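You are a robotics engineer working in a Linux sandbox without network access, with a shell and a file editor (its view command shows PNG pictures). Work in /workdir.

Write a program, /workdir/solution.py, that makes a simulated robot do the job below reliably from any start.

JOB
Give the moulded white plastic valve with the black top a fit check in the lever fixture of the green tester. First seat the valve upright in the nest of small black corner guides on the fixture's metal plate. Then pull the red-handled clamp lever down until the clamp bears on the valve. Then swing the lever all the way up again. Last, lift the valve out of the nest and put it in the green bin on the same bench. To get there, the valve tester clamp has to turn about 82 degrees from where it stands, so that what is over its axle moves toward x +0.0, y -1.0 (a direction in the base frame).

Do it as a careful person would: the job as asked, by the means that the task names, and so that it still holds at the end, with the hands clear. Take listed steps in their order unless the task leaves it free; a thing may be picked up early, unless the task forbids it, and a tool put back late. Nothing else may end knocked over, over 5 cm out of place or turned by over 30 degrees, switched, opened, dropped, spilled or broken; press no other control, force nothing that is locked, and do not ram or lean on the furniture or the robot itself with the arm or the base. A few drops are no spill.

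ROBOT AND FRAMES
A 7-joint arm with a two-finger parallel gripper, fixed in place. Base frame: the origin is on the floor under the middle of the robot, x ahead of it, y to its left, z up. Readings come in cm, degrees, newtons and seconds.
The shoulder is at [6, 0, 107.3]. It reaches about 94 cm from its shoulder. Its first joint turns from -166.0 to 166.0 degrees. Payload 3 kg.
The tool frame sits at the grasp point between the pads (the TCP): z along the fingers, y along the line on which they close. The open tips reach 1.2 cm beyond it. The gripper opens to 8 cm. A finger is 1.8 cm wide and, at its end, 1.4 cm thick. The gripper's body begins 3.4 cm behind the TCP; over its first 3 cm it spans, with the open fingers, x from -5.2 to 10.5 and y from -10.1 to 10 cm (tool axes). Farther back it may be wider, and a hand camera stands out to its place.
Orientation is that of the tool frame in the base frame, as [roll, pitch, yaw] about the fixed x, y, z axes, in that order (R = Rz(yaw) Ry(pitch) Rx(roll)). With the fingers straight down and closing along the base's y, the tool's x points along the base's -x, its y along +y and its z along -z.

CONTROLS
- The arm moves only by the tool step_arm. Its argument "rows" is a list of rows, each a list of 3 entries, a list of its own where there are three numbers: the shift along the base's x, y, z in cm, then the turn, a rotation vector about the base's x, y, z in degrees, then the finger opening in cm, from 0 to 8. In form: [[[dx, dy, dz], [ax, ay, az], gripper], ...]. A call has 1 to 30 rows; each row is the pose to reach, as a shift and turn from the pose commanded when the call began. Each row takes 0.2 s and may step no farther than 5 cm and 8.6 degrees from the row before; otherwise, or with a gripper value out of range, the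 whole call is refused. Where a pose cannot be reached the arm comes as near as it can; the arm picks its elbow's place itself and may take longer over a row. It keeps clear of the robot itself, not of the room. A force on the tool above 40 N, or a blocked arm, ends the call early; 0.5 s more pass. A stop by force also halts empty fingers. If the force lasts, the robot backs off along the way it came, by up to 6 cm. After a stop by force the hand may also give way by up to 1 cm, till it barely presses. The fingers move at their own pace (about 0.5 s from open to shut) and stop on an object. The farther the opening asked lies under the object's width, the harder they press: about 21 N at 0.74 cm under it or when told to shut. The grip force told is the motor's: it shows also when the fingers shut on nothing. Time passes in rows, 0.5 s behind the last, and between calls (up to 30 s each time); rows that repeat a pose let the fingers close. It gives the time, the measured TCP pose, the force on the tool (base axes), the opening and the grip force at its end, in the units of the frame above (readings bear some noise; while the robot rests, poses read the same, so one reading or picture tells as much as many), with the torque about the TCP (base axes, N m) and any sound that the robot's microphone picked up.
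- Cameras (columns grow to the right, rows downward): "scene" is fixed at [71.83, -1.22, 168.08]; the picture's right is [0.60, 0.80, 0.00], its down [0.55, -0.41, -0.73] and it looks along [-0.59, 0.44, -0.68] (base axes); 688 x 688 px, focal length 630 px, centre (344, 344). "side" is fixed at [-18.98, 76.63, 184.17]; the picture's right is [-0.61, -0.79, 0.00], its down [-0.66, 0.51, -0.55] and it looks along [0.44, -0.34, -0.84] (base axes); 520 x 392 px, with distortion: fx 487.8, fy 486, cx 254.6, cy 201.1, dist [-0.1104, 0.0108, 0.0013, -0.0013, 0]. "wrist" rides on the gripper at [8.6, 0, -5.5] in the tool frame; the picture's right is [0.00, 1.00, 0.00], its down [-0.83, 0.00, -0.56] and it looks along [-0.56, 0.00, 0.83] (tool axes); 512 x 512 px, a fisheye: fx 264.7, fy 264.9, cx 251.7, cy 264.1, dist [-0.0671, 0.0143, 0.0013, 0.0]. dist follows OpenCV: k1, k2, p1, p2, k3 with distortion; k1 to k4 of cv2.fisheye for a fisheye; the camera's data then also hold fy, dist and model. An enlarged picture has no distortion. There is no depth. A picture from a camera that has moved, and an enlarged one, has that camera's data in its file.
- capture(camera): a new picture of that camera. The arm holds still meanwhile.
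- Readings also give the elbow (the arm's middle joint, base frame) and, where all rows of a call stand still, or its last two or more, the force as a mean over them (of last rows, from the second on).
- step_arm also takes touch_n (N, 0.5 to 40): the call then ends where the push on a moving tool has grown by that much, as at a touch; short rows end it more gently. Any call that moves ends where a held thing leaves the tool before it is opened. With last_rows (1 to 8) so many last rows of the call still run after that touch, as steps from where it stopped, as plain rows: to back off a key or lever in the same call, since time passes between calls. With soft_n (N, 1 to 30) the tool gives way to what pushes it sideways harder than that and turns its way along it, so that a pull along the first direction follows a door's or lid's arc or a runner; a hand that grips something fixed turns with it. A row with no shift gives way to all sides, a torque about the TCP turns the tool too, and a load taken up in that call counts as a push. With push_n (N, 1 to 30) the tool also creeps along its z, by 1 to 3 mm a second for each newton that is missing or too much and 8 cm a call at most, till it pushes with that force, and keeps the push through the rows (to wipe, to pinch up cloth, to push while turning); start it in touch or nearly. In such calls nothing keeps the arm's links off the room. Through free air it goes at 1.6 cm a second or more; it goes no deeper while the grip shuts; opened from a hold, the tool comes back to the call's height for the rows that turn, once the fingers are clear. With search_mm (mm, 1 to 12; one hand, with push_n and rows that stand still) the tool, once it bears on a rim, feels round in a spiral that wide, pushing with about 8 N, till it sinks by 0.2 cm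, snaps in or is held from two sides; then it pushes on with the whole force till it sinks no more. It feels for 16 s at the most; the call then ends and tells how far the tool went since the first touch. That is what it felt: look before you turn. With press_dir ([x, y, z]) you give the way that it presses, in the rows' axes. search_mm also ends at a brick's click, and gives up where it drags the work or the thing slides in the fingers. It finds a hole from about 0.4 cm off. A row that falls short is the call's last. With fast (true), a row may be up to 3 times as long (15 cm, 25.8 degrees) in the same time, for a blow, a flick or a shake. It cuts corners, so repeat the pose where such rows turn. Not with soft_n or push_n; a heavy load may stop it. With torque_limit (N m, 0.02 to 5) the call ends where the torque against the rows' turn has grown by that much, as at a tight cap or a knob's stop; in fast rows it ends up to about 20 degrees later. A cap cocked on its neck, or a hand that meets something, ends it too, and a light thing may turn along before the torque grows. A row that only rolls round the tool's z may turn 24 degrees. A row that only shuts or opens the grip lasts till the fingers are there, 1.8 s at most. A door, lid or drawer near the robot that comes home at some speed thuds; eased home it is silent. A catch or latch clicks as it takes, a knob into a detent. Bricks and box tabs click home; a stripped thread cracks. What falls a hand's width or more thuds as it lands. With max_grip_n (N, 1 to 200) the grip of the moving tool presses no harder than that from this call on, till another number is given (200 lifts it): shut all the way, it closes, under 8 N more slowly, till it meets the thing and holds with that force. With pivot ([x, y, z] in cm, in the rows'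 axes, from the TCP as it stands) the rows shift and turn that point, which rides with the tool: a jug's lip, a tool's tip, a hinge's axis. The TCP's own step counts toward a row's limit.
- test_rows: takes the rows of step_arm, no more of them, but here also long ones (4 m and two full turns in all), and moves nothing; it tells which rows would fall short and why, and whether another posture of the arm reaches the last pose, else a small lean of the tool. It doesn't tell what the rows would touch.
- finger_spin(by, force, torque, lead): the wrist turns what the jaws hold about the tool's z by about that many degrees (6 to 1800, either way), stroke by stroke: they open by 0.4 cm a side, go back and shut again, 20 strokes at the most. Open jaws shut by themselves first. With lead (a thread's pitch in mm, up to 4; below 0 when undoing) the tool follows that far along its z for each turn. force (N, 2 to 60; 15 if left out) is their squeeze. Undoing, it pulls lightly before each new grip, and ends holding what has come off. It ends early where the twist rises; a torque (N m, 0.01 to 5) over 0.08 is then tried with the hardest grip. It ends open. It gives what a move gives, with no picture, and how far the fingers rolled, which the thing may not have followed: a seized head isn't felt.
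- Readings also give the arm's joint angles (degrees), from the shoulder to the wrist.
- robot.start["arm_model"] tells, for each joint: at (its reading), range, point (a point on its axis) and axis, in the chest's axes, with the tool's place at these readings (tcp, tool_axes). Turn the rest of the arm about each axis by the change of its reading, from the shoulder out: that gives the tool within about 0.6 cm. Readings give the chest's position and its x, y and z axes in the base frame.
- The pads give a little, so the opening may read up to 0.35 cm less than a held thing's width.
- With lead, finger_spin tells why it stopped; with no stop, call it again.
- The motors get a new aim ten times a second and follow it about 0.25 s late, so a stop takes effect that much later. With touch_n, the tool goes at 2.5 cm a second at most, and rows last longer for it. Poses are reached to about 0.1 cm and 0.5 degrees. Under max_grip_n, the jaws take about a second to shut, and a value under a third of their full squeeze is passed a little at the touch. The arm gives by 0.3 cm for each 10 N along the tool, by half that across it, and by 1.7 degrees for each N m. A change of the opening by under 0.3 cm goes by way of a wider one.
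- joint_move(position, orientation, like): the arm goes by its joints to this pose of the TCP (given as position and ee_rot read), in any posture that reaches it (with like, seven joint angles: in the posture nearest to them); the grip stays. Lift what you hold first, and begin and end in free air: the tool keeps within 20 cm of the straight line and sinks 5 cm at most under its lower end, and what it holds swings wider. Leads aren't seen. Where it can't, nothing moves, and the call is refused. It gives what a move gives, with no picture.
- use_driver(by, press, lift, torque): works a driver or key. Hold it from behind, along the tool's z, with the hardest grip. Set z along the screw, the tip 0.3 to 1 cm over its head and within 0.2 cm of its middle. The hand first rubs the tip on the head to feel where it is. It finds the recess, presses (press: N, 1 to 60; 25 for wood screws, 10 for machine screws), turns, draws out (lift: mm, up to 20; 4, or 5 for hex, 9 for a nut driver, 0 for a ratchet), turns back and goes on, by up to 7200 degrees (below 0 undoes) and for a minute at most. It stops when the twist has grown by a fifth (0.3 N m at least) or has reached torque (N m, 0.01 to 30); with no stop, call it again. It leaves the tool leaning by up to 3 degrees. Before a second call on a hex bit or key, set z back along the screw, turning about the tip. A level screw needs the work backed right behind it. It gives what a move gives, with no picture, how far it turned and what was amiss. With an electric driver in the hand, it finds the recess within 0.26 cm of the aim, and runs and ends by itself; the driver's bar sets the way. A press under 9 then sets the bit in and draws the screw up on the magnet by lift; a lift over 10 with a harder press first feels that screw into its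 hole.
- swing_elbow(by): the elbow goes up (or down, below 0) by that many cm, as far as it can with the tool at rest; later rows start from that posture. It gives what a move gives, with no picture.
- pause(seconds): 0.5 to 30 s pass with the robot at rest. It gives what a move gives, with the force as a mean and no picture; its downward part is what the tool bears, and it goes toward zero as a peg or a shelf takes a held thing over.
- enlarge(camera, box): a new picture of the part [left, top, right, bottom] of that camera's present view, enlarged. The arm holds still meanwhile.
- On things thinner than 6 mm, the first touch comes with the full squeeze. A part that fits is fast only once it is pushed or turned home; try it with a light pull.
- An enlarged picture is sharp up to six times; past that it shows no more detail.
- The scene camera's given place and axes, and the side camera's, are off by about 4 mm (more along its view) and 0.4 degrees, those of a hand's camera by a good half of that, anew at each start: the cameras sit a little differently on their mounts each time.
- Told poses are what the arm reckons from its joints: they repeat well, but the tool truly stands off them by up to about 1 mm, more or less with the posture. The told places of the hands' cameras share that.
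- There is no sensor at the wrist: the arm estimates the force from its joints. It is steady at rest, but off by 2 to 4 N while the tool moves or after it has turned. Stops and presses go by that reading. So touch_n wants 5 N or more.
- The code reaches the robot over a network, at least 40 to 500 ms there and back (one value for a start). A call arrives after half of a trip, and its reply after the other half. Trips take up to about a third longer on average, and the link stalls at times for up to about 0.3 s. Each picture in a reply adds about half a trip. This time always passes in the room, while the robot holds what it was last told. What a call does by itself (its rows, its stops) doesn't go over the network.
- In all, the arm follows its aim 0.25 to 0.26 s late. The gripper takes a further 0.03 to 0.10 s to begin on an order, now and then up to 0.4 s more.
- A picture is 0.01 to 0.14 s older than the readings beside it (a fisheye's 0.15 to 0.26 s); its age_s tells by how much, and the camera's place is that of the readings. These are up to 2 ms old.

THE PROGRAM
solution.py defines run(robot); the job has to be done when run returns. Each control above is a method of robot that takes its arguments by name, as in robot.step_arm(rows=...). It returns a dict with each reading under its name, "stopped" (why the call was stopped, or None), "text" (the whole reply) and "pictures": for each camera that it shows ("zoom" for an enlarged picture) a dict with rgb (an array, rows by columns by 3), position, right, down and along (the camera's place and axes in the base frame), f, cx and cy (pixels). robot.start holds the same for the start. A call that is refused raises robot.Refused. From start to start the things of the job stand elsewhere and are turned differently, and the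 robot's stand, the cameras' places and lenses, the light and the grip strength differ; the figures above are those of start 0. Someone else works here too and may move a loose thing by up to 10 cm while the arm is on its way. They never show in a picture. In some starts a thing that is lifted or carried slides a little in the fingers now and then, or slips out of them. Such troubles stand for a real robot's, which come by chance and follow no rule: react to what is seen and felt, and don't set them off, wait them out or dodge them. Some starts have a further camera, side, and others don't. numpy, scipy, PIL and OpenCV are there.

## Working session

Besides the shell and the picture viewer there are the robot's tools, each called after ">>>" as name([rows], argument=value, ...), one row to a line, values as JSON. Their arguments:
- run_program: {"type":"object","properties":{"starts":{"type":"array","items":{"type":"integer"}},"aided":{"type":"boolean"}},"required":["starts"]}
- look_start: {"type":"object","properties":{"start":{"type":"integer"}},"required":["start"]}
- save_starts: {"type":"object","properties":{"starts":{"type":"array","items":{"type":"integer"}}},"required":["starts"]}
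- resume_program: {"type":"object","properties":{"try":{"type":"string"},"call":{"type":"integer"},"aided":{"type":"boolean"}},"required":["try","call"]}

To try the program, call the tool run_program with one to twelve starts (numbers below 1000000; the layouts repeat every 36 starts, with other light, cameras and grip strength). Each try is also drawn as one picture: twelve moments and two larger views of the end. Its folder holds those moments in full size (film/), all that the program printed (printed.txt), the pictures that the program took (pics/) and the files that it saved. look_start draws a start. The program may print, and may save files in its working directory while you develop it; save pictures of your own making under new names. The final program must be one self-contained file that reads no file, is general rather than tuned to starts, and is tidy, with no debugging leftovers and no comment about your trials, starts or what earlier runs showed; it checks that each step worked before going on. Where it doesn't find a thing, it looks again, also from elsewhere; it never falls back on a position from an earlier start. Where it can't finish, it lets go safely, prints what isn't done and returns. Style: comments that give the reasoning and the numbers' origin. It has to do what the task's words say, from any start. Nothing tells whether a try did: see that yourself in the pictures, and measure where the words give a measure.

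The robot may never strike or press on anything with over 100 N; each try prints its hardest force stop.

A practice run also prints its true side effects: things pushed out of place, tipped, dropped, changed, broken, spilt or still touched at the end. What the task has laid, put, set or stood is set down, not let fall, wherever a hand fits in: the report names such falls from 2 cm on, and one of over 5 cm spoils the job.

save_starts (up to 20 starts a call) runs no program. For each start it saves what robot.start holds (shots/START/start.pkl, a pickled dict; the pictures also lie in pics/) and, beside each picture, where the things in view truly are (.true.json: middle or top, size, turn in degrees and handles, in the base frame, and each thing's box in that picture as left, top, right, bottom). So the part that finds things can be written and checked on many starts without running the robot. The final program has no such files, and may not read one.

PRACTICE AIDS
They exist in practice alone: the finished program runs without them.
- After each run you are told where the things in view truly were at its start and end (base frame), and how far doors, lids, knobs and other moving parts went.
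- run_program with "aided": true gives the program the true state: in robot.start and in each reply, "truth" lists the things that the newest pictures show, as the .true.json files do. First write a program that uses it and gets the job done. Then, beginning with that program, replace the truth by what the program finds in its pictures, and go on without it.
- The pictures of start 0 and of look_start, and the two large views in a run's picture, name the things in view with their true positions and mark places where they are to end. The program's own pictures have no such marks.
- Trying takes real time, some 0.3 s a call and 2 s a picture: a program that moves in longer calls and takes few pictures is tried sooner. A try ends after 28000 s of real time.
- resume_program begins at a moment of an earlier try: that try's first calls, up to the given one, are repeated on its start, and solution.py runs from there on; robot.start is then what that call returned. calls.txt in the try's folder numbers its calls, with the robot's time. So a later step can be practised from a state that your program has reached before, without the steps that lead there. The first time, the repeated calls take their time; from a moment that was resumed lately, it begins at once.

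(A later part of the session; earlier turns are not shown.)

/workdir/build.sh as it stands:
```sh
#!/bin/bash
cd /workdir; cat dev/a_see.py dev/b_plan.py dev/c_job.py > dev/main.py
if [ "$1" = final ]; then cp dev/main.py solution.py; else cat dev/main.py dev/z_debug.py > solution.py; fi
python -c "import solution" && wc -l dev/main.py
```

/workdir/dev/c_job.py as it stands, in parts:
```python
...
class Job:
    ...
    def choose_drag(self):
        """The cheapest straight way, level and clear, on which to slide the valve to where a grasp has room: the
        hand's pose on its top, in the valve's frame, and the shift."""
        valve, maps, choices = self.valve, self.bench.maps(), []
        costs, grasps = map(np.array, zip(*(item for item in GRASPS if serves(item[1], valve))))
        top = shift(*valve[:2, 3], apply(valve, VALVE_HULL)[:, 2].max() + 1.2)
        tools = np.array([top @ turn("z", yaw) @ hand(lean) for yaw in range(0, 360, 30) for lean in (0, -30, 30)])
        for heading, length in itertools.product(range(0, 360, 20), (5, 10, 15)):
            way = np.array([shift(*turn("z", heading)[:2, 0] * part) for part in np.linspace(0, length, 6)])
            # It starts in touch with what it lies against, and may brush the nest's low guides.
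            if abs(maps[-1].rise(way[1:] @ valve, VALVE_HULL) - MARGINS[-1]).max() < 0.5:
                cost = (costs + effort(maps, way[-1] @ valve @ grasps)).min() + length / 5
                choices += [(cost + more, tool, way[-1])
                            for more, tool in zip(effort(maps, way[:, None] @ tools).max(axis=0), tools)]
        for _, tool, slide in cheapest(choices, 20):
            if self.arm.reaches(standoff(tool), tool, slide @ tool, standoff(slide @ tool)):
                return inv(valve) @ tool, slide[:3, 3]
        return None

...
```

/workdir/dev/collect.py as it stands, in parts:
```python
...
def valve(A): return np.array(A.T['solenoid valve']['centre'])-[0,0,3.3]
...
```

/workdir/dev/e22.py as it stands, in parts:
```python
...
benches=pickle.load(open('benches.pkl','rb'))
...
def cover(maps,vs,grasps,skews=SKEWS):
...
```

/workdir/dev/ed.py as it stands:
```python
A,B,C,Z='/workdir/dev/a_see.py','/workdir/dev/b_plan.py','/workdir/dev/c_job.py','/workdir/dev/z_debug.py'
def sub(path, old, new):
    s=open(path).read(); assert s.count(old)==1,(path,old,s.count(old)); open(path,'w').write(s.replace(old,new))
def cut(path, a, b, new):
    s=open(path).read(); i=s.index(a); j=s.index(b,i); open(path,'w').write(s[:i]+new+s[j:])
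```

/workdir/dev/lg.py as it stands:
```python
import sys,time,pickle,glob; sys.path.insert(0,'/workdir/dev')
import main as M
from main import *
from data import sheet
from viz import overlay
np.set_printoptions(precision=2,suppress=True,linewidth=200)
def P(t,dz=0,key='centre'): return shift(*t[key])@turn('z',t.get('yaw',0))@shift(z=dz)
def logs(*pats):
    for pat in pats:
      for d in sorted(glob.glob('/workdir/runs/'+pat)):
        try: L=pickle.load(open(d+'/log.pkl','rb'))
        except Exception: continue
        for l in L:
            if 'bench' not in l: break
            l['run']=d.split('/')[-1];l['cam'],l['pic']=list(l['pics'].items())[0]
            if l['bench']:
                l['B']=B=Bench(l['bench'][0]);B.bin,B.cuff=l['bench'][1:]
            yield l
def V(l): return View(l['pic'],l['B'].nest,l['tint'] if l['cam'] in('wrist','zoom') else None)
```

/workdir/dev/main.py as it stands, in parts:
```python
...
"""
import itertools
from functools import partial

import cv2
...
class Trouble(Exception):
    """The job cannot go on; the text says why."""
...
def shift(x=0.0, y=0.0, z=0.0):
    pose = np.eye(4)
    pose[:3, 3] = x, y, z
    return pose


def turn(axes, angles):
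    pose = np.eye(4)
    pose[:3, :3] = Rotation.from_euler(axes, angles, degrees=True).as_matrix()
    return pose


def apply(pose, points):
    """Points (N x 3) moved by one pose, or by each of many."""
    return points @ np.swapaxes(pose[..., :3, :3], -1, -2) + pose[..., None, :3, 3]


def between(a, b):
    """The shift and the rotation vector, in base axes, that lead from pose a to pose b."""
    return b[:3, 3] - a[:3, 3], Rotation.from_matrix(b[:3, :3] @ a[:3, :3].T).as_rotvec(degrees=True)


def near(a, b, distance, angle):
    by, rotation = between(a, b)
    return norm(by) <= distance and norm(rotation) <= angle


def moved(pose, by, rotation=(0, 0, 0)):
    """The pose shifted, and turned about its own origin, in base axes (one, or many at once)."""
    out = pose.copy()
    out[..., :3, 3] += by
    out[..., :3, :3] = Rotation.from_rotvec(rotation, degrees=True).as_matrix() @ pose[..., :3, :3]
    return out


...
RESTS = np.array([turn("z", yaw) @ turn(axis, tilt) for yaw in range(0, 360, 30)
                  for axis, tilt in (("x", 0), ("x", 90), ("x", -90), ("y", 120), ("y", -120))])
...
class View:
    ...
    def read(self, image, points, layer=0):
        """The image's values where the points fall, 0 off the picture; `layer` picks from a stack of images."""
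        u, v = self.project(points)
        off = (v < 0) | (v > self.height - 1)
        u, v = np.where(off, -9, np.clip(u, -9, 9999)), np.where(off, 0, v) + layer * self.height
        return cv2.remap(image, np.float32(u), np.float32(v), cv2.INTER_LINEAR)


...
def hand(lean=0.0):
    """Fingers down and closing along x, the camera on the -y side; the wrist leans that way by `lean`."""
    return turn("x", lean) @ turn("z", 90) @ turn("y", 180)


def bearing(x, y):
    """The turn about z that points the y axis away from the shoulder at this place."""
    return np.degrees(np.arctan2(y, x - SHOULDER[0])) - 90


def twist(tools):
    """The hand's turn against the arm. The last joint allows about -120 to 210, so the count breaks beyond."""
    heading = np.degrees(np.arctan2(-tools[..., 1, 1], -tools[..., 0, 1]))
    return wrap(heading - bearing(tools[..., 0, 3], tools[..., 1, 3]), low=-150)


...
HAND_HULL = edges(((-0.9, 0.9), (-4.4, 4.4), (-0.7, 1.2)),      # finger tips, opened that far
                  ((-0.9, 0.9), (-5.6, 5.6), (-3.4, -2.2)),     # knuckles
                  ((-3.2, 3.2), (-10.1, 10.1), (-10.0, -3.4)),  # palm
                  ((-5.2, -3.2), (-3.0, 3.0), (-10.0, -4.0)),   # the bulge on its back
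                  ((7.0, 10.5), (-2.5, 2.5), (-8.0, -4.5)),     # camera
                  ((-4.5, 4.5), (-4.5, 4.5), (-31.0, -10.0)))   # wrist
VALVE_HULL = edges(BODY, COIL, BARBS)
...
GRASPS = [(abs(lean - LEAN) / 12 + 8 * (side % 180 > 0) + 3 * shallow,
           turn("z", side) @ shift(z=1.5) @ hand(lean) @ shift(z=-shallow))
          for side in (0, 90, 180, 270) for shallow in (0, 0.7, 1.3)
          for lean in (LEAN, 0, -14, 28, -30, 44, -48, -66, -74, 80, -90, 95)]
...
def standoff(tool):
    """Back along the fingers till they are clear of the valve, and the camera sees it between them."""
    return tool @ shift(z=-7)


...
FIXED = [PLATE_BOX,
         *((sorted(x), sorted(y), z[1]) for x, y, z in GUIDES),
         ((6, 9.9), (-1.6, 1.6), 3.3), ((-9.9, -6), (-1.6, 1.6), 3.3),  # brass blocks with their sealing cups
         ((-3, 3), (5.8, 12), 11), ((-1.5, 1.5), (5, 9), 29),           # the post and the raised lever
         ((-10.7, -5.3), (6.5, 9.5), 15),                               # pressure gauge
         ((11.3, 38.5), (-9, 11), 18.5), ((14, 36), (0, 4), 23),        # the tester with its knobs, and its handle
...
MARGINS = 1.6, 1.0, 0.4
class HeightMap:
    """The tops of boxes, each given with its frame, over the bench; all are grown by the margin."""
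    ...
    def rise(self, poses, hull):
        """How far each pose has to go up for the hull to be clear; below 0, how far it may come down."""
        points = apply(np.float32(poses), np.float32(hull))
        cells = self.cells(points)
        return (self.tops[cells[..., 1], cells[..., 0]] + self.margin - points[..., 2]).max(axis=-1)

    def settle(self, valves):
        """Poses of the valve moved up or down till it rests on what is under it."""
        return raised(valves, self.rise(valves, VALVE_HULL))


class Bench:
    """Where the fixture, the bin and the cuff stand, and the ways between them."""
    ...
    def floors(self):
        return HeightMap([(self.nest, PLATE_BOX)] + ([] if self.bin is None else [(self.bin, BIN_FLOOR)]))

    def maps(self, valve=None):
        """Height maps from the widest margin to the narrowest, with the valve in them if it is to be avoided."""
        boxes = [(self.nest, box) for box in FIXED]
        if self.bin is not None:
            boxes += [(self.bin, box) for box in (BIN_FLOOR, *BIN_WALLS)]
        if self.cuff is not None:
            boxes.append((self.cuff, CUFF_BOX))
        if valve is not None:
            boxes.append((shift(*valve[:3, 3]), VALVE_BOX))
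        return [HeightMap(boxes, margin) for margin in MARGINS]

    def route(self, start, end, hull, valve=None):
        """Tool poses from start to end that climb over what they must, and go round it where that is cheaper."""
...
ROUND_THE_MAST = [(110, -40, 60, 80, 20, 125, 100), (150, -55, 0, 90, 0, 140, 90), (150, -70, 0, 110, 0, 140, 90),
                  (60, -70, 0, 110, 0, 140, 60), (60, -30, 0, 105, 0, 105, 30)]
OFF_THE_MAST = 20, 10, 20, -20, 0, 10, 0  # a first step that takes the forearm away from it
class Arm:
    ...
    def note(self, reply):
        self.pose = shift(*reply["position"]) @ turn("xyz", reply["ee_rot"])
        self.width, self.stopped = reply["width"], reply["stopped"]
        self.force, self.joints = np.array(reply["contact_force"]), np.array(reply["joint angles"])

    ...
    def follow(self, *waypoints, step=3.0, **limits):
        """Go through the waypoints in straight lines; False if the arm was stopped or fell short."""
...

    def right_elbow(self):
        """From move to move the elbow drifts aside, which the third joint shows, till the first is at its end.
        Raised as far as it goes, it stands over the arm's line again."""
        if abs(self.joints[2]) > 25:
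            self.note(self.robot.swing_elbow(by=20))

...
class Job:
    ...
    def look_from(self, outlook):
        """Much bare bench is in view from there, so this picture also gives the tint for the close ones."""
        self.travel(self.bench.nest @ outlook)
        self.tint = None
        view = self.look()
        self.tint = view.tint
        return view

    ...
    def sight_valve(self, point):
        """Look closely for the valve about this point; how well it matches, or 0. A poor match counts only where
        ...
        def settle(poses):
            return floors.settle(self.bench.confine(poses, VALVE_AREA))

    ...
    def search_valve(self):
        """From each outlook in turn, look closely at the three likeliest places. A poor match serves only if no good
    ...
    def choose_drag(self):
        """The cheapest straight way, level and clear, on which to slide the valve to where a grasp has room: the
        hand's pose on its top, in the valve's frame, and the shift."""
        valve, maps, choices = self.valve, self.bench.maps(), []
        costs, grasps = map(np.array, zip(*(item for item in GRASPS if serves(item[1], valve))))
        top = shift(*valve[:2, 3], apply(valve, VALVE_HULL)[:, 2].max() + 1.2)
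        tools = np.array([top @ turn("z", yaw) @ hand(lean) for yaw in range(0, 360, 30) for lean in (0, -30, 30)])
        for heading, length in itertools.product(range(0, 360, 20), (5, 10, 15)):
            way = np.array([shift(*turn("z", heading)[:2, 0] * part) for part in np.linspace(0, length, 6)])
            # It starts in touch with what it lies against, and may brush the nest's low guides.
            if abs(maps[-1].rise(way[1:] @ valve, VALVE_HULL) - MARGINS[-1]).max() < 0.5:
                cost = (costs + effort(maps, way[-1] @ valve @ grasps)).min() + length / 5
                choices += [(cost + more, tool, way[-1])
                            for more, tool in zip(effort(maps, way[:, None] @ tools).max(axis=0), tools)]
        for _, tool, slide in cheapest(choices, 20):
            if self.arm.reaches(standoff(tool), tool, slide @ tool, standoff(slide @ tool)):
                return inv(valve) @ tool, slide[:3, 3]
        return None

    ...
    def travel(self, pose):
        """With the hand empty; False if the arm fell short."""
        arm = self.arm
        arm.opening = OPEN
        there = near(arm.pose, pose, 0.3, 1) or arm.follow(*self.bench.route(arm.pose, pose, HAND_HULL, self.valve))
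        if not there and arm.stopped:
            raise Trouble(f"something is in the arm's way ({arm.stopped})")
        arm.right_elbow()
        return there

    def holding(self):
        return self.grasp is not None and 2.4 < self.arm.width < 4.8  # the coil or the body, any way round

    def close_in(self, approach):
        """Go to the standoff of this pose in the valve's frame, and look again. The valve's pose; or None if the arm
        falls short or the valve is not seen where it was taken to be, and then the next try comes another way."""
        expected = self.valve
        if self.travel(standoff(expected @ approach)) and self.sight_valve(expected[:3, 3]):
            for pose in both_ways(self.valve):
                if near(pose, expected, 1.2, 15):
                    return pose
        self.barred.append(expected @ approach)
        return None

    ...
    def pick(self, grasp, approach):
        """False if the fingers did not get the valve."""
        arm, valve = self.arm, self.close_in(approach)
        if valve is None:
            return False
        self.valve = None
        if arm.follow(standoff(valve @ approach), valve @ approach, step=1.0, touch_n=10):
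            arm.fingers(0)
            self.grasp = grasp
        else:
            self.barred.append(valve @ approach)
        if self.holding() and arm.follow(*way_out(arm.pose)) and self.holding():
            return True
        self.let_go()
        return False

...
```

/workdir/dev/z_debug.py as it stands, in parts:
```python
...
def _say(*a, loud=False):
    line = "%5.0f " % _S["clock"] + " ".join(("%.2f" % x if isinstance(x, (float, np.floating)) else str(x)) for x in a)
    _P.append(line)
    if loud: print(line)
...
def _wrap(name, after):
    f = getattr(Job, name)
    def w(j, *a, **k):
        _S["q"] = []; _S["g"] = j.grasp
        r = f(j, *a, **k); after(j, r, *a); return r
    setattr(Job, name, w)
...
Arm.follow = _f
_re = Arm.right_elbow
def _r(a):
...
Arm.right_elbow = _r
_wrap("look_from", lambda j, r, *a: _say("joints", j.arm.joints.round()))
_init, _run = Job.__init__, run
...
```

```bash
cd /workdir/dev && python3 - <<'EOF'
from ed import *
s=open(B).read();i=s.index("    def right_elbow(self):")
open(B,'w').write(s[:i]+'''    def pose_at(self, joints):
        """The tool's pose that the arm's model gives for these joint angles."""
        start, model = self.robot.start, self.robot.start["arm_model"]
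        pose = shift(*start["chest position"])
        pose[:3, :3] = np.transpose(start["chest axes"])
        for at, point, axis, angle in zip(model["at"], model["point"], model["axis"], joints):
            rotation = np.divide(axis, norm(axis)) * (angle - at)
            pose = pose @ moved(shift(*point), 0, rotation) @ inv(shift(*point))
        tool = shift(*model["tcp"])
        tool[:3, :3] = np.transpose(model["tool_axes"])
        return pose @ tool

    def take_posture(self, pose, joints):
        """Go by the joints to the pose, in the posture nearest to these angles. Where that is refused, stay."""
        angles = Rotation.from_matrix(pose[:3, :3]).as_euler("xyz", degrees=True)
        with suppress(self.robot.Refused):
            self.note(self.robot.joint_move(position=pose[:3, 3].tolist(), orientation=angles.tolist(),
                                            like=[float(angle) for angle in joints]))

    def unwind(self):
        for joints in (self.joints + OFF_THE_MAST, *ROUND_THE_MAST):
            self.take_posture(self.pose_at(joints), joints)

    def straighten(self):
        """From move to move the elbow drifts aside, till the first or the third joint is at its end. This brings
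        the arm back into the upright plane through the tool. It needs free air, as the tool sways meanwhile."""
        _, tilt, aside, elbow, _, wrist, roll = self.joints
        if abs(aside) > 15:
            heading = bearing(*self.pose[:2, 3]) + 90
            self.take_posture(self.pose, (heading, tilt * np.cos(np.radians(aside)), 0, elbow, 0, wrist, roll))
''')
sub(A,"import itertools\n","import itertools\nfrom contextlib import suppress\n")
cut(C,'''        there = near(arm.pose, pose, 0.3, 1)''','''    def holding(self):''','''        if near(arm.pose, pose, 0.3, 1) or arm.follow(*self.bench.route(arm.pose, pose, HAND_HULL, self.valve)):
            return True
        if arm.stopped:
            raise Trouble(f"something is in the arm's way ({arm.stopped})")
        return False

''')
sub(C,'''        self.travel(self.bench.nest @ outlook)
        self.tint = None
''','''        if self.travel(self.bench.nest @ outlook):
            self.arm.straighten()
        self.tint = None
''')
sub(C,'''        if self.travel(standoff(expected @ approach)) and self.sight_valve(expected[:3, 3]):
            for pose''','''        if not self.travel(standoff(expected @ approach)):
            self.search_valve()  # for its outlook, where the arm straightens
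        elif self.sight_valve(expected[:3, 3]):
            for pose''')
sub(C,'''            self.grasp = grasp
        else:
''','''            self.grasp = grasp if arm.width < 4 else approach  # wider, the pads have jammed on the coil's corners
        else:
''')
sub(C,'''        top = shift(*valve[:2, 3], apply(valve, VALVE_HULL)[:, 2].max() + 1.2)
        tools = np.array([top @ turn("z", yaw) @ hand(lean) for yaw in range(0, 360, 30) for lean in (0, -30, 30)])
''','''        height = apply(valve, VALVE_HULL)[:, 2].max() + 1.2  # with the finger tips on its middle, or on its body
        tools = np.array([shift(*(valve @ shift(z=z))[:2, 3], height) @ turn("z", yaw) @ hand(lean)
                          for z in (0, -2) for yaw in range(0, 360, 30) for lean in (0, -25, 25)])
''')
cut(Z,"_re = Arm.right_elbow","_wrap(\"look_from\"",'''_re = Arm.straighten
def _r(a):
    j, p = a.joints, a.pose; _re(a)
    if abs(j[2]) > 15: _say("elbow", j.round(), a.joints.round(), norm(between(p, a.pose)[0]), a.stopped, loud=abs(a.joints[2]) > 20 or abs(j[2]) > 80)
Arm.straighten = _r
''')
EOF
cd .. && ./build.sh && awk 'length>120' dev/main.py; cd dev; cat > e39.py <<'EOF'
from e22 import *
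# every resting pose near the nest: is there a grasp or a drag?
class A:
    def reaches(s,*w): return all(-120<twist(p)<210 for p in w)
j=Job.__new__(Job);j.arm=A();j.barred=[]
b=benches[0];B=Bench(b[0]);B.bin,B.cuff=b[1:];j.bench=B
H=HeightMap([(B.nest,x) for x in FIXED if x[2]!=29]);F=B.floors()
vs=np.array([B.nest@shift(x,y)@turn('z',yaw)@RESTS[r] for x in(-2,0,2) for y in(-3,-1.5,0,1.5,2.8) for yaw in range(0,360,30) for r in(0,1,3)])
kind=np.array([r for x in(-2,0,2) for y in(-3,-1.5,0,1.5,2.8) for yaw in range(0,360,30) for r in(0,1,3)])
vs=F.settle(vs);ok=H.rise(vs,VALVE_HULL)<.45;vs,kind=vs[ok],kind[ok]
a=cover(B.maps(),vs,GRASPS);bb=a.copy()
for i in np.where(~a)[0]:
    j.valve=vs[i];bb[i]=j.choose_drag() is not None
for k in(0,1,3): print(k,(kind==k).sum(),a[kind==k].mean(),bb[kind==k].mean())
l=inv(B.nest)@vs
for i in np.where(~bb&(kind<3))[0]: print(kind[i],l[i,:2,3],'coil dir',l[i,:2,2],'barb dir',l[i,:2,0])
EOF
time python3 e39.py
```

```text
1135 dev/main.py
0 142 0.971830985915493 0.971830985915493
1 115 0.23478260869565218 0.7913043478260869
3 146 0.18493150684931506 0.7465753424657534
1 [-2.  0.] coil dir [ 1. -0.] barb dir [0. 1.]
1 [-2.  0.] coil dir [-0.5  -0.87] barb dir [ 0.87 -0.5 ]
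1 [-2.   1.5] coil dir [-0. -1.] barb dir [ 1. -0.]
1 [-2.   1.5] coil dir [ 1. -0.] barb dir [0. 1.]
1 [-2.   1.5] coil dir [-0.87  0.5 ] barb dir [-0.5  -0.87]
1 [-2.   1.5] coil dir [-0.5  -0.87] barb dir [ 0.87 -0.5 ]
1 [-2.   2.8] coil dir [ 1. -0.] barb dir [0. 1.]
1 [-2.   2.8] coil dir [0.87 0.5 ] barb dir [-0.5   0.87]
1 [0.  2.8] coil dir [0.87 0.5 ] barb dir [-0.5   0.87]
1 [0.  2.8] coil dir [-0.87  0.5 ] barb dir [-0.5  -0.87]
1 [ 2. -3.] coil dir [-0.5   0.87] barb dir [-0.87 -0.5 ]
1 [ 2. -3.] coil dir [-1.  0.] barb dir [-0. -1.]
1 [ 2.  -1.5] coil dir [ 0.5  -0.87] barb dir [0.87 0.5 ]
1 [ 2.  -1.5] coil dir [-1.  0.] barb dir [-0. -1.]
1 [2. 0.] coil dir [ 0.5  -0.87] barb dir [0.87 0.5 ]
1 [2. 0.] coil dir [-0.87  0.5 ] barb dir [-0.5  -0.87]
1 [2. 0.] coil dir [-1.  0.] barb dir [-0. -1.]
1 [2.  1.5] coil dir [-0. -1.] barb dir [ 1. -0.]
1 [2.  1.5] coil dir [ 0.5  -0.87] barb dir [0.87 0.5 ]
1 [2.  1.5] coil dir [0.5  0.87] barb dir [-0.87  0.5 ]
1 [2.  1.5] coil dir [-0.87  0.5 ] barb dir [-0.5  -0.87]
1 [2.  1.5] coil dir [-1.  0.] barb dir [-0. -1.]
0 [2.  2.8] coil dir [0. 0.] barb dir [ 1. -0.]
0 [2.  2.8] coil dir [0. 0.] barb dir [0.87 0.5 ]
0 [2.  2.8] coil dir [0. 0.] barb dir [-1.  0.]
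0 [2.  2.8] coil dir [0. 0.] barb dir [-0.87 -0.5 ]
1 [2.  2.8] coil dir [-0.87  0.5 ] barb dir [-0.5  -0.87]
1 [2.  2.8] coil dir [-1.  0.] barb dir [-0. -1.]
real	8m43.285s
user	7m15.001s
sys	1m19.029s
```

```bash
cd /workdir/dev && python3 - <<'EOF'
from ed import *
sub(B,'''    def maps(self, valve=None):''','''    def maps(self, valve=None, margins=MARGINS):''')
sub(B,'''for margin in MARGINS]''','''for margin in margins]''')
sub(C,'''        valve, maps, choices = self.valve, self.bench.maps(), []
''','''        valve, maps, (bare,), choices = self.valve, self.bench.maps(), self.bench.maps(margins=[0]), []
''')
sub(C,'''            if abs(maps[-1].rise(way[1:] @ valve, VALVE_HULL) - MARGINS[-1]).max() < 0.5:''','''            if abs(bare.rise(way[1:] @ valve, VALVE_HULL)).max() < 0.5:''')
EOF
cd .. && ./build.sh && cd dev && sed -i 's/for r in(0,1,3)/for r in(0,1)/g; s/for k in(0,1,3)/for k in(0,1)/' e39.py && time timeout 500 python3 e39.py
```

```text
1135 dev/main.py
0 142 0.971830985915493 0.971830985915493
1 115 0.23478260869565218 0.8
1 [-2.  0.] coil dir [ 1. -0.] barb dir [0. 1.]
1 [-2.  0.] coil dir [-0.5  -0.87] barb dir [ 0.87 -0.5 ]
1 [-2.   1.5] coil dir [-0. -1.] barb dir [ 1. -0.]
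1 [-2.   1.5] coil dir [ 1. -0.] barb dir [0. 1.]
1 [-2.   1.5] coil dir [-0.5  -0.87] barb dir [ 0.87 -0.5 ]
1 [-2.   2.8] coil dir [ 1. -0.] barb dir [0. 1.]
1 [-2.   2.8] coil dir [0.87 0.5 ] barb dir [-0.5   0.87]
1 [0.  2.8] coil dir [0.87 0.5 ] barb dir [-0.5   0.87]
1 [0.  2.8] coil dir [-0.87  0.5 ] barb dir [-0.5  -0.87]
1 [ 2. -3.] coil dir [-0.5   0.87] barb dir [-0.87 -0.5 ]
1 [ 2. -3.] coil dir [-1.  0.] barb dir [-0. -1.]
1 [ 2.  -1.5] coil dir [ 0.5  -0.87] barb dir [0.87 0.5 ]
1 [ 2.  -1.5] coil dir [-1.  0.] barb dir [-0. -1.]
1 [2. 0.] coil dir [ 0.5  -0.87] barb dir [0.87 0.5 ]
1 [2. 0.] coil dir [-0.87  0.5 ] barb dir [-0.5  -0.87]
1 [2. 0.] coil dir [-1.  0.] barb dir [-0. -1.]
1 [2.  1.5] coil dir [-0. -1.] barb dir [ 1. -0.]
1 [2.  1.5] coil dir [ 0.5  -0.87] barb dir [0.87 0.5 ]
1 [2.  1.5] coil dir [0.5  0.87] barb dir [-0.87  0.5 ]
1 [2.  1.5] coil dir [-0.87  0.5 ] barb dir [-0.5  -0.87]
1 [2.  1.5] coil dir [-1.  0.] barb dir [-0. -1.]
0 [2.  2.8] coil dir [0. 0.] barb dir [ 1. -0.]
0 [2.  2.8] coil dir [0. 0.] barb dir [0.87 0.5 ]
0 [2.  2.8] coil dir [0. 0.] barb dir [-1.  0.]
0 [2.  2.8] coil dir [0. 0.] barb dir [-0.87 -0.5 ]
1 [2.  2.8] coil dir [-0.87  0.5 ] barb dir [-0.5  -0.87]
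1 [2.  2.8] coil dir [-1.  0.] barb dir [-0. -1.]
real	4m30.288s
user	3m36.898s
sys	0m42.026s
```

>>> resume_program(try="035_start86", call=35, aided=true)

```text
start 86: the program ran to its end; ended at 636 s after 239 calls; force stops 0; side effects: none; picture: runs/037_start86/film.png
truly, at the start (base frame, cm): solenoid valve middle [17.3, 29.1, 88.3], turned 15.0 degrees; valve tester nest top [20.0, 63.0, 87.0], turned 0.0 degrees; valve tester clamp middle [20.0, 69.5, 106.8], turned to 85.0 degrees (shut -3.0, open 85.0); parts bin middle [56.3, 43.6, 88.0], turned 57.0 degrees
truly, at the end (base frame, cm): solenoid valve middle [56.5, 43.4, 88.6], turned -43.0 degrees; valve tester nest top [20.0, 63.0, 87.0], turned 0.0 degrees; valve tester clamp middle [20.0, 69.5, 106.8], turned to 85.0 degrees (shut -3.0, open 85.0); parts bin middle [56.3, 43.6, 88.0], turned 57.0 degrees; valve tester start button middle [52.3, 55.4, 95.0], slid to -0.0 (shut 0.0, open 0.4); valve tester air dial middle [44.5, 54.9, 95.0], turned to 0.0 degrees (shut 0.0, open 120.0); valve tester power switch middle [36.7, 54.9, 95.0], turned to 90.0 degrees (shut 0.0, open 90.0)
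truly, parts that move: valve tester clamp turns from -3 (shut) to 85 (open) degrees: 85 at the start, -0.8 to 85 on the way, 85 at the end; valve tester power switch turns from 0 (shut) to 90 (open) degrees: 90 at the start, 90 to 90 on the way, 90 at the end; valve tester air dial turns from 0 (shut) to 120 (open) degrees: 0 at the start, 0 to 0 on the way, 0 at the end; valve tester right sealing cup slides from 0 (shut) to 26 (open) mm: -0 at the start, -0 to -0 on the way, -0 at the end; valve tester left sealing cup slides from 0 (shut) to 26 (open) mm: -0 at the start, -0 to -0 on the way, -0 at the end; valve tester start button slides from 0 (shut) to 4 (open) mm: -0 at the start, -0 to -0 on the way, -0 at the end; valve bench top drawer slides from 0 (shut) to 382 (open) mm: 0 at the start, 0 to 0 on the way, 0 at the end; valve bench middle drawer slides from 0 (shut) to 382 (open) mm: 0 at the start, 0 to 0 on the way, 0 at the end
   99 valve [0.65, 0.68] [0.3 2.8 1.6] yaw 5 tilt 90 err [0.2 0.3] -1 ttilt 90
   99 valve [0.71, 0.75] [0.3 2.8 1.6] yaw 5 tilt 90 err [0.2 0.3] -1 ttilt 90
   99 drag (array([-1.7, -9.8,  0. ]), array([ 0. ,  0.4, -0.9]))
  124 valve [0.82, 0.81] [0.3 2.8 1.6] yaw 5 tilt 90 err [0.3 0.4] -1 ttilt 90
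  141 dragged None
  147 valve [0.48, 0.51] [-1.4 -7.   1.6] yaw 6 tilt 90 err [0.2 0.3] 0 ttilt 90
  147 valve [0.25, 0.24, 0.24, 0.31] None 
  147 valve [-0.7, -0.68, -0.69] None 
  169 valve [0.47, 0.53] [-1.3 -6.9  1.6] yaw 7 tilt 90 err [0.3 0.4] 1 ttilt 90
  169 valve [0.08, 0.18] None 
  169 valve [-0.72, 0.01, 0.01, 0.01] None 
  190 valve [0.52, 0.53] [-1.6 -6.9  1.6] yaw 5 tilt 90 err [0.  0.4] -1 ttilt 90
  190 grasp ('side 0 lean 95 at [-0.  -1.3  1.4]', 17, 'skew', 0) 192
  211 valve [0.67, 0.67] [-1.4 -7.1  1.6] yaw 6 tilt 90 err [0.3 0.2] -0 ttilt 90
  244 grasp ('side -0 lean 44 at [0.  0.  1.5]', 52, 'skew', 0) 2
  249 valve [0.93, 0.95] [  2.1 -25.8  -0.4] yaw 31 tilt 90 err [0.1 0.2] 1 ttilt 90
  416 STOP stopped in row 10: the held thing left the tool; the command [39.  36.1 94. ]
  416 carry False 0.00 [ 18.8 -27.1   7. ] ya [-0.3  2.3 -1.2]
  416 carry False 0.00 [ 18.8 -27.1   7. ] ya [-0.3  2.3 -1.2]
  416 carry False 0.00 [ 18.8 -27.1   7. ] ya [-0.3  2.3 -1.2]
  425 valve [0.95, 0.95, 0.93] [ 21.2 -21.2  -0.4] yaw -24 tilt 90 err [0.4 0.4] 1 ttilt 90
  425 grasp ('side 0 lean 95 at [-0.  -1.3  1.4]', -14, 'skew', 30) 192
  439 valve [0.91, 0.87] [ 21.1 -21.5  -0.4] yaw -25 tilt 90 err [0.4 0. ] 0 ttilt 90
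  464 grasp ('side -0 lean 44 at [-0.  -0.5  2. ]', -56, 'skew', 0) 192
  470 valve [0.64, 0.65] [  8.4 -26.3  -0.4] yaw -83 tilt 90 err [ 0.3 -0. ] -0 ttilt 90
  545 STOP stopped in row 10: the held thing left the tool; the command [37.1 38.2 94.2]
  545 carry False 0.00 [ 16.9 -25.    7.2] ya [-0.5  2.3  0.6]
  545 carry False 0.00 [ 16.9 -25.    7.2] ya [-0.5  2.3  0.6]
  545 carry False 0.00 [ 16.9 -25.    7.2] ya [-0.5  2.3  0.6]
  557 elbow [-32.  51. 121. 116. -42.  94.   7.] [ 83. -18. -19. 119.  -6.  78. -24.] 0.03 None
  580 pick False 6.04 [ 80. -11. -26. 146.  -2.  31. -13.] 0.00
```

```bash
cd /workdir && ls && cat build.sh && wc -l dev/a_see.py dev/b_plan.py dev/c_job.py dev/z_debug.py && awk 'length>120' dev/main.py && cat dev/a_see.py
```

```text
build.sh
dev
pics
runs
shots
solution.py
start0
tab2.py
tabulate.py
#!/bin/bash
cd /workdir; cat dev/a_see.py dev/b_plan.py dev/c_job.py > dev/main.py
if [ "$1" = final ]; then cp dev/main.py solution.py; else cat dev/main.py dev/z_debug.py > solution.py; fi
python -c "import solution" && wc -l dev/main.py
  333 dev/a_see.py
  294 dev/b_plan.py
  508 dev/c_job.py
   95 dev/z_debug.py
 1230 total
"""Fit check of a solenoid valve in the lever fixture of the green tester.

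The program finds things by fitting small coloured models of them to its pictures, keeps a height map of the
bench to plan grasps and routes on, and looks at the outcome of every step before it goes on to the next.

Lengths are cm, angles degrees and forces N. Sizes of things were measured in pictures of them. The "nest frame"
has its origin in the middle of the nest on the plate's top, x toward the tester, y toward the lever's post.
"""
import itertools
from contextlib import suppress
from functools import partial

import cv2
import numpy as np
from numpy.linalg import inv, norm
from scipy.spatial.transform import Rotation


class Trouble(Exception):
    """The job cannot go on; the text says why."""


# ---------------------------------------------------------------- poses (4 x 4 matrices)
def shift(x=0.0, y=0.0, z=0.0):
    pose = np.eye(4)
    pose[:3, 3] = x, y, z
    return pose


def turn(axes, angles):
    pose = np.eye(4)
    pose[:3, :3] = Rotation.from_euler(axes, angles, degrees=True).as_matrix()
    return pose


def apply(pose, points):
    """Points (N x 3) moved by one pose, or by each of many."""
    return points @ np.swapaxes(pose[..., :3, :3], -1, -2) + pose[..., None, :3, 3]


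def between(a, b):
    """The shift and the rotation vector, in base axes, that lead from pose a to pose b."""
    return b[:3, 3] - a[:3, 3], Rotation.from_matrix(b[:3, :3] @ a[:3, :3].T).as_rotvec(degrees=True)


def near(a, b, distance, angle):
    by, rotation = between(a, b)
    return norm(by) <= distance and norm(rotation) <= angle


def moved(pose, by, rotation=(0, 0, 0)):
    """The pose shifted, and turned about its own origin, in base axes (one, or many at once)."""
    out = pose.copy()
    out[..., :3, 3] += by
    out[..., :3, :3] = Rotation.from_rotvec(rotation, degrees=True).as_matrix() @ pose[..., :3, :3]
    return out


def raised(pose, height):
    return moved(pose, np.multiply.outer(height, (0, 0, 1)))


def wrap(angle, low=-180):
    return (angle - low) % 360 + low


def grid(xs, ys, step):
    return list(itertools.product(np.arange(xs[0], xs[1] + 0.01, step), np.arange(ys[0], ys[1] + 0.01, step)))


def inside(points, box):
    """A box is a (low, high) pair for each axis."""
    low, high = np.transpose(box)
    return np.all((points >= low) & (points <= high), axis=-1)


# ---------------------------------------------------------------- what things look like
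# Colours are boxes of logarithmic tones relative to the grey bench, so that exposure and colour cast drop out.
COLOURS = {
    # name:   brightness    yellowness     greenness      softness of the box's edge in the two hues
    "red":   ((-3.0, 1.0), (0.05, 2.00), (-3.0, -0.55), 0.15),
    "brass": ((-2.0, 1.0), (0.40, 2.00), (-0.45, 0.15), 0.15),
    "teal":  ((-1.6, 0.5), (-0.2, 0.04), (0.18, 0.90), 0.04),
    "green": ((-3.5, 1.0), (0.03, 0.70), (0.13, 3.00), 0.03),
    "blue":  ((-3.0, 0.2), (-2.0, -0.28), (0.10, 0.90), 0.15),
    "black": ((-4.0, -0.55), (-0.2, 0.26), (-0.15, 0.42), 0.06),  # in the bin it takes on some green
    "gloss": ((-4.0, -0.35), (-0.2, 0.16), (-0.15, 0.32), 0.06),  # black that mirrors the ceiling
    "cream": ((-1.0, 1.0), (0.03, 0.22), (-0.12, 0.30), 0.025),
    "paper": ((-0.8, 1.5), (-0.3, 0.30), (-0.25, 0.40), 0.06),
}
GREY = (4.2, 6), (-0.3, 0.3), (-0.2, 0.15), (0, 255)  # what may be bare bench: the raw tones and the top channel


def patches(colour, points, normals, area):
    """Rows of a surface model: a point, its normal times the area it stands for, and its colour's number."""
    normals = np.broadcast_to(normals, points.shape) * area
    return np.c_[points, normals, np.full(len(points), list(COLOURS).index(colour))]


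def spread(low, high, step):
    count = max(1, round((high - low) / step))
    return low + (np.arange(count) + 0.5) * (high - low) / count


def block(colour, x, y, z, step, weight=1.0):
    spans, faces = [sorted(x), sorted(y), sorted(z)], []
    for axis, side in itertools.product(range(3), range(2)):
        ticks = [[s[side]] if i == axis else spread(*s, step) for i, s in enumerate(spans)]
        points = np.array(list(itertools.product(*ticks)))
        area = np.prod([s[1] - s[0] for i, s in enumerate(spans) if i != axis])
        faces.append(patches(colour, points, np.eye(3)[axis] * (2 * side - 1), weight * area / len(points)))
    return np.vstack(faces)


def rod(colour, pose, radius, z, step):
    """A round bar along the z axis of the pose, with both its ends."""
    def ring(r):
        return np.array([[r * np.cos(a), r * np.sin(a), 0] for a in spread(0, 2 * np.pi, step / r)])

    side = np.vstack([ring(radius) + [0, 0, h] for h in spread(*z, step)])
    disc = np.vstack([ring(r) for r in spread(0, radius, step)])
    rows = [patches(colour, side, side * [1, 1, 0] / radius, 2 * np.pi * radius * (z[1] - z[0]) / len(side))]
    rows += [patches(colour, disc + [0, 0, h], [0, 0, way], np.pi * radius ** 2 / len(disc))
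             for h, way in zip(z, (-1, 1))]
    rows = np.vstack(rows)
    return np.c_[apply(pose, rows[:, :3]), rows[:, 3:6] @ pose[:3, :3].T, rows[:, 6]]


def painted(rows, **boxes):
    """The surface points within the boxes get the colour that these are named by."""
    for colour in boxes:
        for box in boxes[colour]:
            rows[inside(rows[:, :3], box), 6] = list(COLOURS).index(colour)
    return rows


class Shape:
    """Coloured surface points. `solids` hide what lies behind them; `blank` boxes are left out (labels, seams)."""

    def __init__(self, parts, solids=(), blank=()):
        rows = np.vstack(parts).astype(np.float32)
        for box in blank:
            rows = rows[~inside(rows[:, :3], box)]
        self.points, self.normals, self.colours = rows[:, :3], rows[:, 3:6], rows[:, 6]
        # A shade smaller than their faces, so that a solid does not hide its own front.
        self.solids = [np.float32(np.transpose(box) + [[0.03], [-0.03]]) for box in solids]


BENCH_Z = 85.0  # the bench's top over the floor
PLATE = 2.0     # the fixture's plate over the bench
BENCH_TOP = (-20, 100), (-37.5, 14)  # in the nest frame

# The valve, about its centre: x along the two hose barbs, z up through the black coil.
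FOOT = 3.3
BODY = (-1.93, 1.93), (-1.63, 1.63), (-FOOT, -0.7)
COIL = (-1.55, 1.55), (-1.45, 1.45), (-0.65, 2.8)
BARBS = (-4.2, 4.2), (-0.5, 0.5), (-2.4, -1.4)
LABEL = (-1.2, 1.2), (-1.5, -1.4), (0.45, 1.7)  # on the coil's front; its two brass terminals are on the back
TOP = *COIL[:2], (2.7, 3)
NUT = (-0.55, 0.55), (-0.55, 0.55), (2.7, 3)
VALVE = Shape([block("cream", *BODY, 0.45), painted(block("black", *COIL, 0.4), gloss=[TOP], paper=[LABEL, NUT])]
              + [rod("cream", shift(z=-1.9) @ turn("y", 90 * side), 0.7, (1.93, 4.2), 0.4) for side in (-1, 1)]
              + [block("brass", (0.4 * side, 0.8 * side), (1.5, 2.35), (1.05, 1.15), 0.4) for side in (-1, 1)],
              solids=[BODY, COIL], blank=[(*COIL[:2], (-0.8, -0.6))])
# Its ways to rest: upright, on its front or back, or on a barb's tip and the coil's edge; each turned all round.
RESTS = np.array([turn("z", yaw) @ turn(axis, tilt) for yaw in range(0, 360, 30)
                  for axis, tilt in (("x", 0), ("x", 90), ("x", -90), ("y", 120), ("y", -120))])

# The fixture, in the nest frame. The lever's angle counts up from the level.
PIVOT = shift(0, 7.5, 8.8)
LEVER_UP = 85.0


def lever(angle):
    """The lever's frame; its handle points along -y."""
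    return PIVOT @ turn("x", -angle)


BLOCKS = [((6.5, 9.9), (-1.6, 1.6), (0, 3.3)), ((-9.9, -6.5), (-1.6, 1.6), (0, 3.3))]
GUIDES = [(np.multiply(x, sx), np.multiply(y, sy), (0, 0.4)) for sx in (-1, 1) for sy in (-1, 1)
          for x, y in (((5.0, 5.7), (1.1, 3.2)), ((3.6, 5.0), (2.5, 3.2)))]
HANDLE = Shape([rod("red", turn("x", 90), 1.08, (12.0, 20.3), 0.6)])
# From afar: the red handle, the brass blocks and the tester's lid.
TESTER = Shape([rod("red", lever(LEVER_UP) @ turn("x", 90), 1.08, (12.0, 20.3), 1.4)]
               + [block("brass", *box, 1.2) for box in BLOCKS]
               + [block("teal", (13.3, 35.7), (-6.5, 10.3), (17.9, 18), 2.5, weight=0.2)])
NEST = Shape([block("black", *box, 0.2) for box in GUIDES] + [block("brass", *box, 0.5, weight=0.3) for box in BLOCKS],
             solids=BLOCKS, blank=[((-6, 6), (-4, 4), (-1, 0.01))])

# The other loose things, about the middle of their feet: a blue hose cuff, and the bin.
CUFF = Shape([rod("blue", np.eye(4), 2.2, (0, 5.5), 0.7)])


def bin_shape():
    """A green box of 14 x 20 x 6 whose rim slopes down to 2.7 at its labelled -y end."""
    box = block("green", (-7, 7), (-10, 10), (0, 6), 1.0)
    # Only its outline tells where it is, so the outermost points of each face are moved right onto the edges.
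    for axis, (low, high) in enumerate(((-7, 7), (-10, 10), (0, 6))):
        box[:, axis] = np.interp(box[:, axis], (low + 0.5, high - 0.5), (low, high))
    rim = np.interp(box[:, 1], (-10, -5), (2.7, 6))
    top = box[:, 5] > 0
    sloping = top & (rim < 6)
    box[top, 2] = rim[top]
    box[sloping, 4] = -box[sloping, 5] * (6 - 2.7) / 5
    return Shape([box[box[:, 2] <= rim]], blank=[((-6, 6), (-11, -9.9), (0.3, 2.4))])


BIN = bin_shape()


# ---------------------------------------------------------------- finding things in pictures
class View:
    """A picture turned into evidence, from -1 to 1, for each colour. Brightness and colour cast are taken from
    the grey pixels: those on the bench, once the `nest` tells where that is. A close view may be given the `tint`
    of a wide one."""

    def __init__(self, picture, nest=None, tint=None):
        self.lens = picture
        self.position = np.array(picture["position"], float)
        self.axes = np.array([picture[k] for k in ("right", "down", "along")], float)
        rgb = cv2.GaussianBlur(picture["rgb"].astype(np.float32), (0, 0), 1.0)
        self.height, self.width = rgb.shape[:2]
        red, green, blue = cv2.split(np.log(rgb + 8))  # the 8 keeps the grain of dark pixels down
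        peak = rgb.max(axis=2)
        tones = np.dstack([(red + green + blue) / 3, 0.4 * red + 0.6 * green - blue, green - red, peak])

        # Each pixel's line of sight, leaving out the lens's distortion. A fisheye's corners are black.
        v, u = np.indices(red.shape)
        self.right, self.down = (u - picture["cx"]) / picture["f"], (v - picture["cy"]) / picture["f"]
        off_axis, fisheye = np.hypot(self.right, self.down) + 1e-6, picture.get("model") == "fisheye"
        lit = on_bench = off_axis < (1 if fisheye else np.inf)
        if nest is not None:
            ahead = off_axis / np.tan(off_axis) if fisheye else np.ones(red.shape)
            rays = np.dstack([self.right, self.down, ahead]) @ self.axes
            ends = self.position + rays * (BENCH_Z - self.position[2]) / np.minimum(rays[..., 2:], -1e-6)
            on_bench = lit & inside(apply(inv(nest), ends)[..., :2], BENCH_TOP)

        grey = inside(tones, GREY)
        sample = tones[next(mask for mask in (grey & on_bench, grey, lit) if mask.mean() > 0.01)]
        unclipped = sample[sample[:, 3] <= max(240, np.percentile(sample[:, 3], 5))]
        self.tint = np.median(unclipped[:, 1:3], axis=0) if tint is None else tint
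        tones = tones[..., :3] - np.r_[np.median(sample[:, 0]), self.tint].astype(np.float32)

        self.evidence = {}
        for name, (*box, soft) in COLOURS.items():
            low, high = np.float32(np.transpose(box))
            depth = np.minimum(tones - low, high - tones) / np.float32([0.2, soft, soft])
            self.evidence[name] = np.clip(depth.min(axis=2), -1, 1) * lit
        # A burnt-out pixel has no hue, and the floor beyond the bench is cream too.
        self.evidence["cream"] = np.minimum(self.evidence["cream"] * np.clip((252 - peak) / 10, 0, 1), on_bench)
        self.stack = np.vstack(list(self.evidence.values()))

    def without_hand(self):
        """The hand camera's view with no evidence on the palm at its bottom and the fingers in its middle."""
        self.stack *= np.tile(self.down < np.where(abs(self.right) < 0.47, -0.07, 0.42), (len(COLOURS), 1))
        return self

    def project(self, points):
        lens, kind = self.lens, points.dtype
        x, y, z = np.moveaxis((points - self.position.astype(kind)) @ self.axes.T.astype(kind), -1, 0)
        k = lens.get("dist")
        if lens.get("model") == "fisheye":
            r = np.hypot(x, y) + 1e-6
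            t = np.arctan2(r, z)
            scale = t * (1 + t * t * (k[0] + t * t * (k[1] + t * t * k[2]))) / r
        else:
            z = np.maximum(z, 1e-3)
            scale = 1 / z
            if k is not None:  # the polynomial is held still outside the picture, where it would fold back
                r2 = np.minimum((x * x + y * y) / (z * z), 1.5)
                scale = scale * (1 + r2 * (k[0] + r2 * k[1]))
        return lens["cx"] + lens["f"] * scale * x - 0.5, lens["cy"] + lens.get("fy", lens["f"]) * scale * y - 0.5

    def read(self, image, points, layer=0):
        """The image's values where the points fall, 0 off the picture; `layer` picks from a stack of images."""
        u, v = self.project(points)
        off = (v < 0) | (v > self.height - 1)
        u, v = np.where(off, -9, np.clip(u, -9, 9999)), np.where(off, 0, v) + layer * self.height
        return cv2.remap(image, np.float32(u), np.float32(v), cv2.INTER_LINEAR)


def agreement(shape, views, poses, penalty=1.0, evenly=False):
    """For each pose, the evidence summed over the shape's outline (its score) and averaged over it (its quality).
    The score is highest where the outline covers all of the right colours and nothing else. `penalty` is the most
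    that a point of the wrong colour may count against it: 0 for a thing that may be partly hidden. A near camera
    counts for more than a far one, unless they are to count `evenly`."""
    poses = np.float32(poses)
    if len(poses) > 1000:  # in batches, to spare memory
        return np.hstack([agreement(shape, views, poses[i:i + 1000], penalty, evenly)
                          for i in range(0, len(poses), 1000)])
    world = apply(poses, shape.points)
    score, size = 0, 1e-9
    for view in views:
        eye = np.einsum("kji,kj->ki", poses[:, :3, :3], np.float32(view.position) - poses[:, :3, 3])
        sight = [eye[:, i, None] - shape.points[:, i] for i in range(3)]
        solid_angle = (np.maximum(sum(s * n for s, n in zip(sight, shape.normals.T)), 0)
                       / sum(s * s for s in sight) ** 1.5)
        for low, high in shape.solids:  # drop the points whose line of sight runs through a solid
            enter, leave = 0, 1
            for i in range(3):
                a, b = ((side[i] - shape.points[:, i]) / (sight[i] + 1e-9) for side in (low, high))
                enter, leave = np.maximum(enter, np.minimum(a, b)), np.minimum(leave, np.maximum(a, b))
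            solid_angle *= enter >= leave
        if evenly:
            solid_angle /= solid_angle.sum(axis=1, keepdims=True)
        evidence = np.maximum(view.read(view.stack, world, shape.colours), -penalty)
        score = score + (solid_angle * evidence).sum(axis=1)
        size = size + solid_angle.sum(axis=1)
    return np.array([score, score / size])


def fit(shape, views, guesses, slack, swivel, settle=np.array, axes=np.eye(3), keep=24, rounds=16, **scoring):
    """The best pose and its quality. The best guesses are shaken, ever more finely, by `slack` along and
    `swivel` about the `axes`; `settle` puts each trial pose on its support."""
    random = np.random.default_rng(0)
    poses = settle(np.array(guesses))
    scores = agreement(shape, views, poses, **scoring)[0]
    for i, scale in enumerate(np.geomspace(1, 0.03, rounds)):
        poses = poses[np.argsort(-scores)[:max(2, round(keep * 0.8 ** i))]]
        tries = max(40, 240 // len(poses))
        noise = random.normal(size=(len(poses), tries, 6)) * np.r_[slack, swivel] * scale
        noise[:, 0] = 0
        noise = noise.reshape(-1, 6)
        family = settle(moved(np.repeat(poses, tries, axis=0), noise[:, :3] @ axes.T, noise[:, 3:] @ axes.T))
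        marks = agreement(shape, views, family, **scoring)[0].reshape(len(poses), tries)
        poses, scores = family[np.arange(len(poses)) * tries + marks.argmax(axis=1)], marks.max(axis=1)
    best = poses[scores.argmax()]
    return best, agreement(shape, views, [best], **scoring)[1, 0]


# A thing in plain view has a quality of 0.5 and more; a fit to something else seldom passes 0.3.
SEEN, SURE = 0.3, 0.5
```

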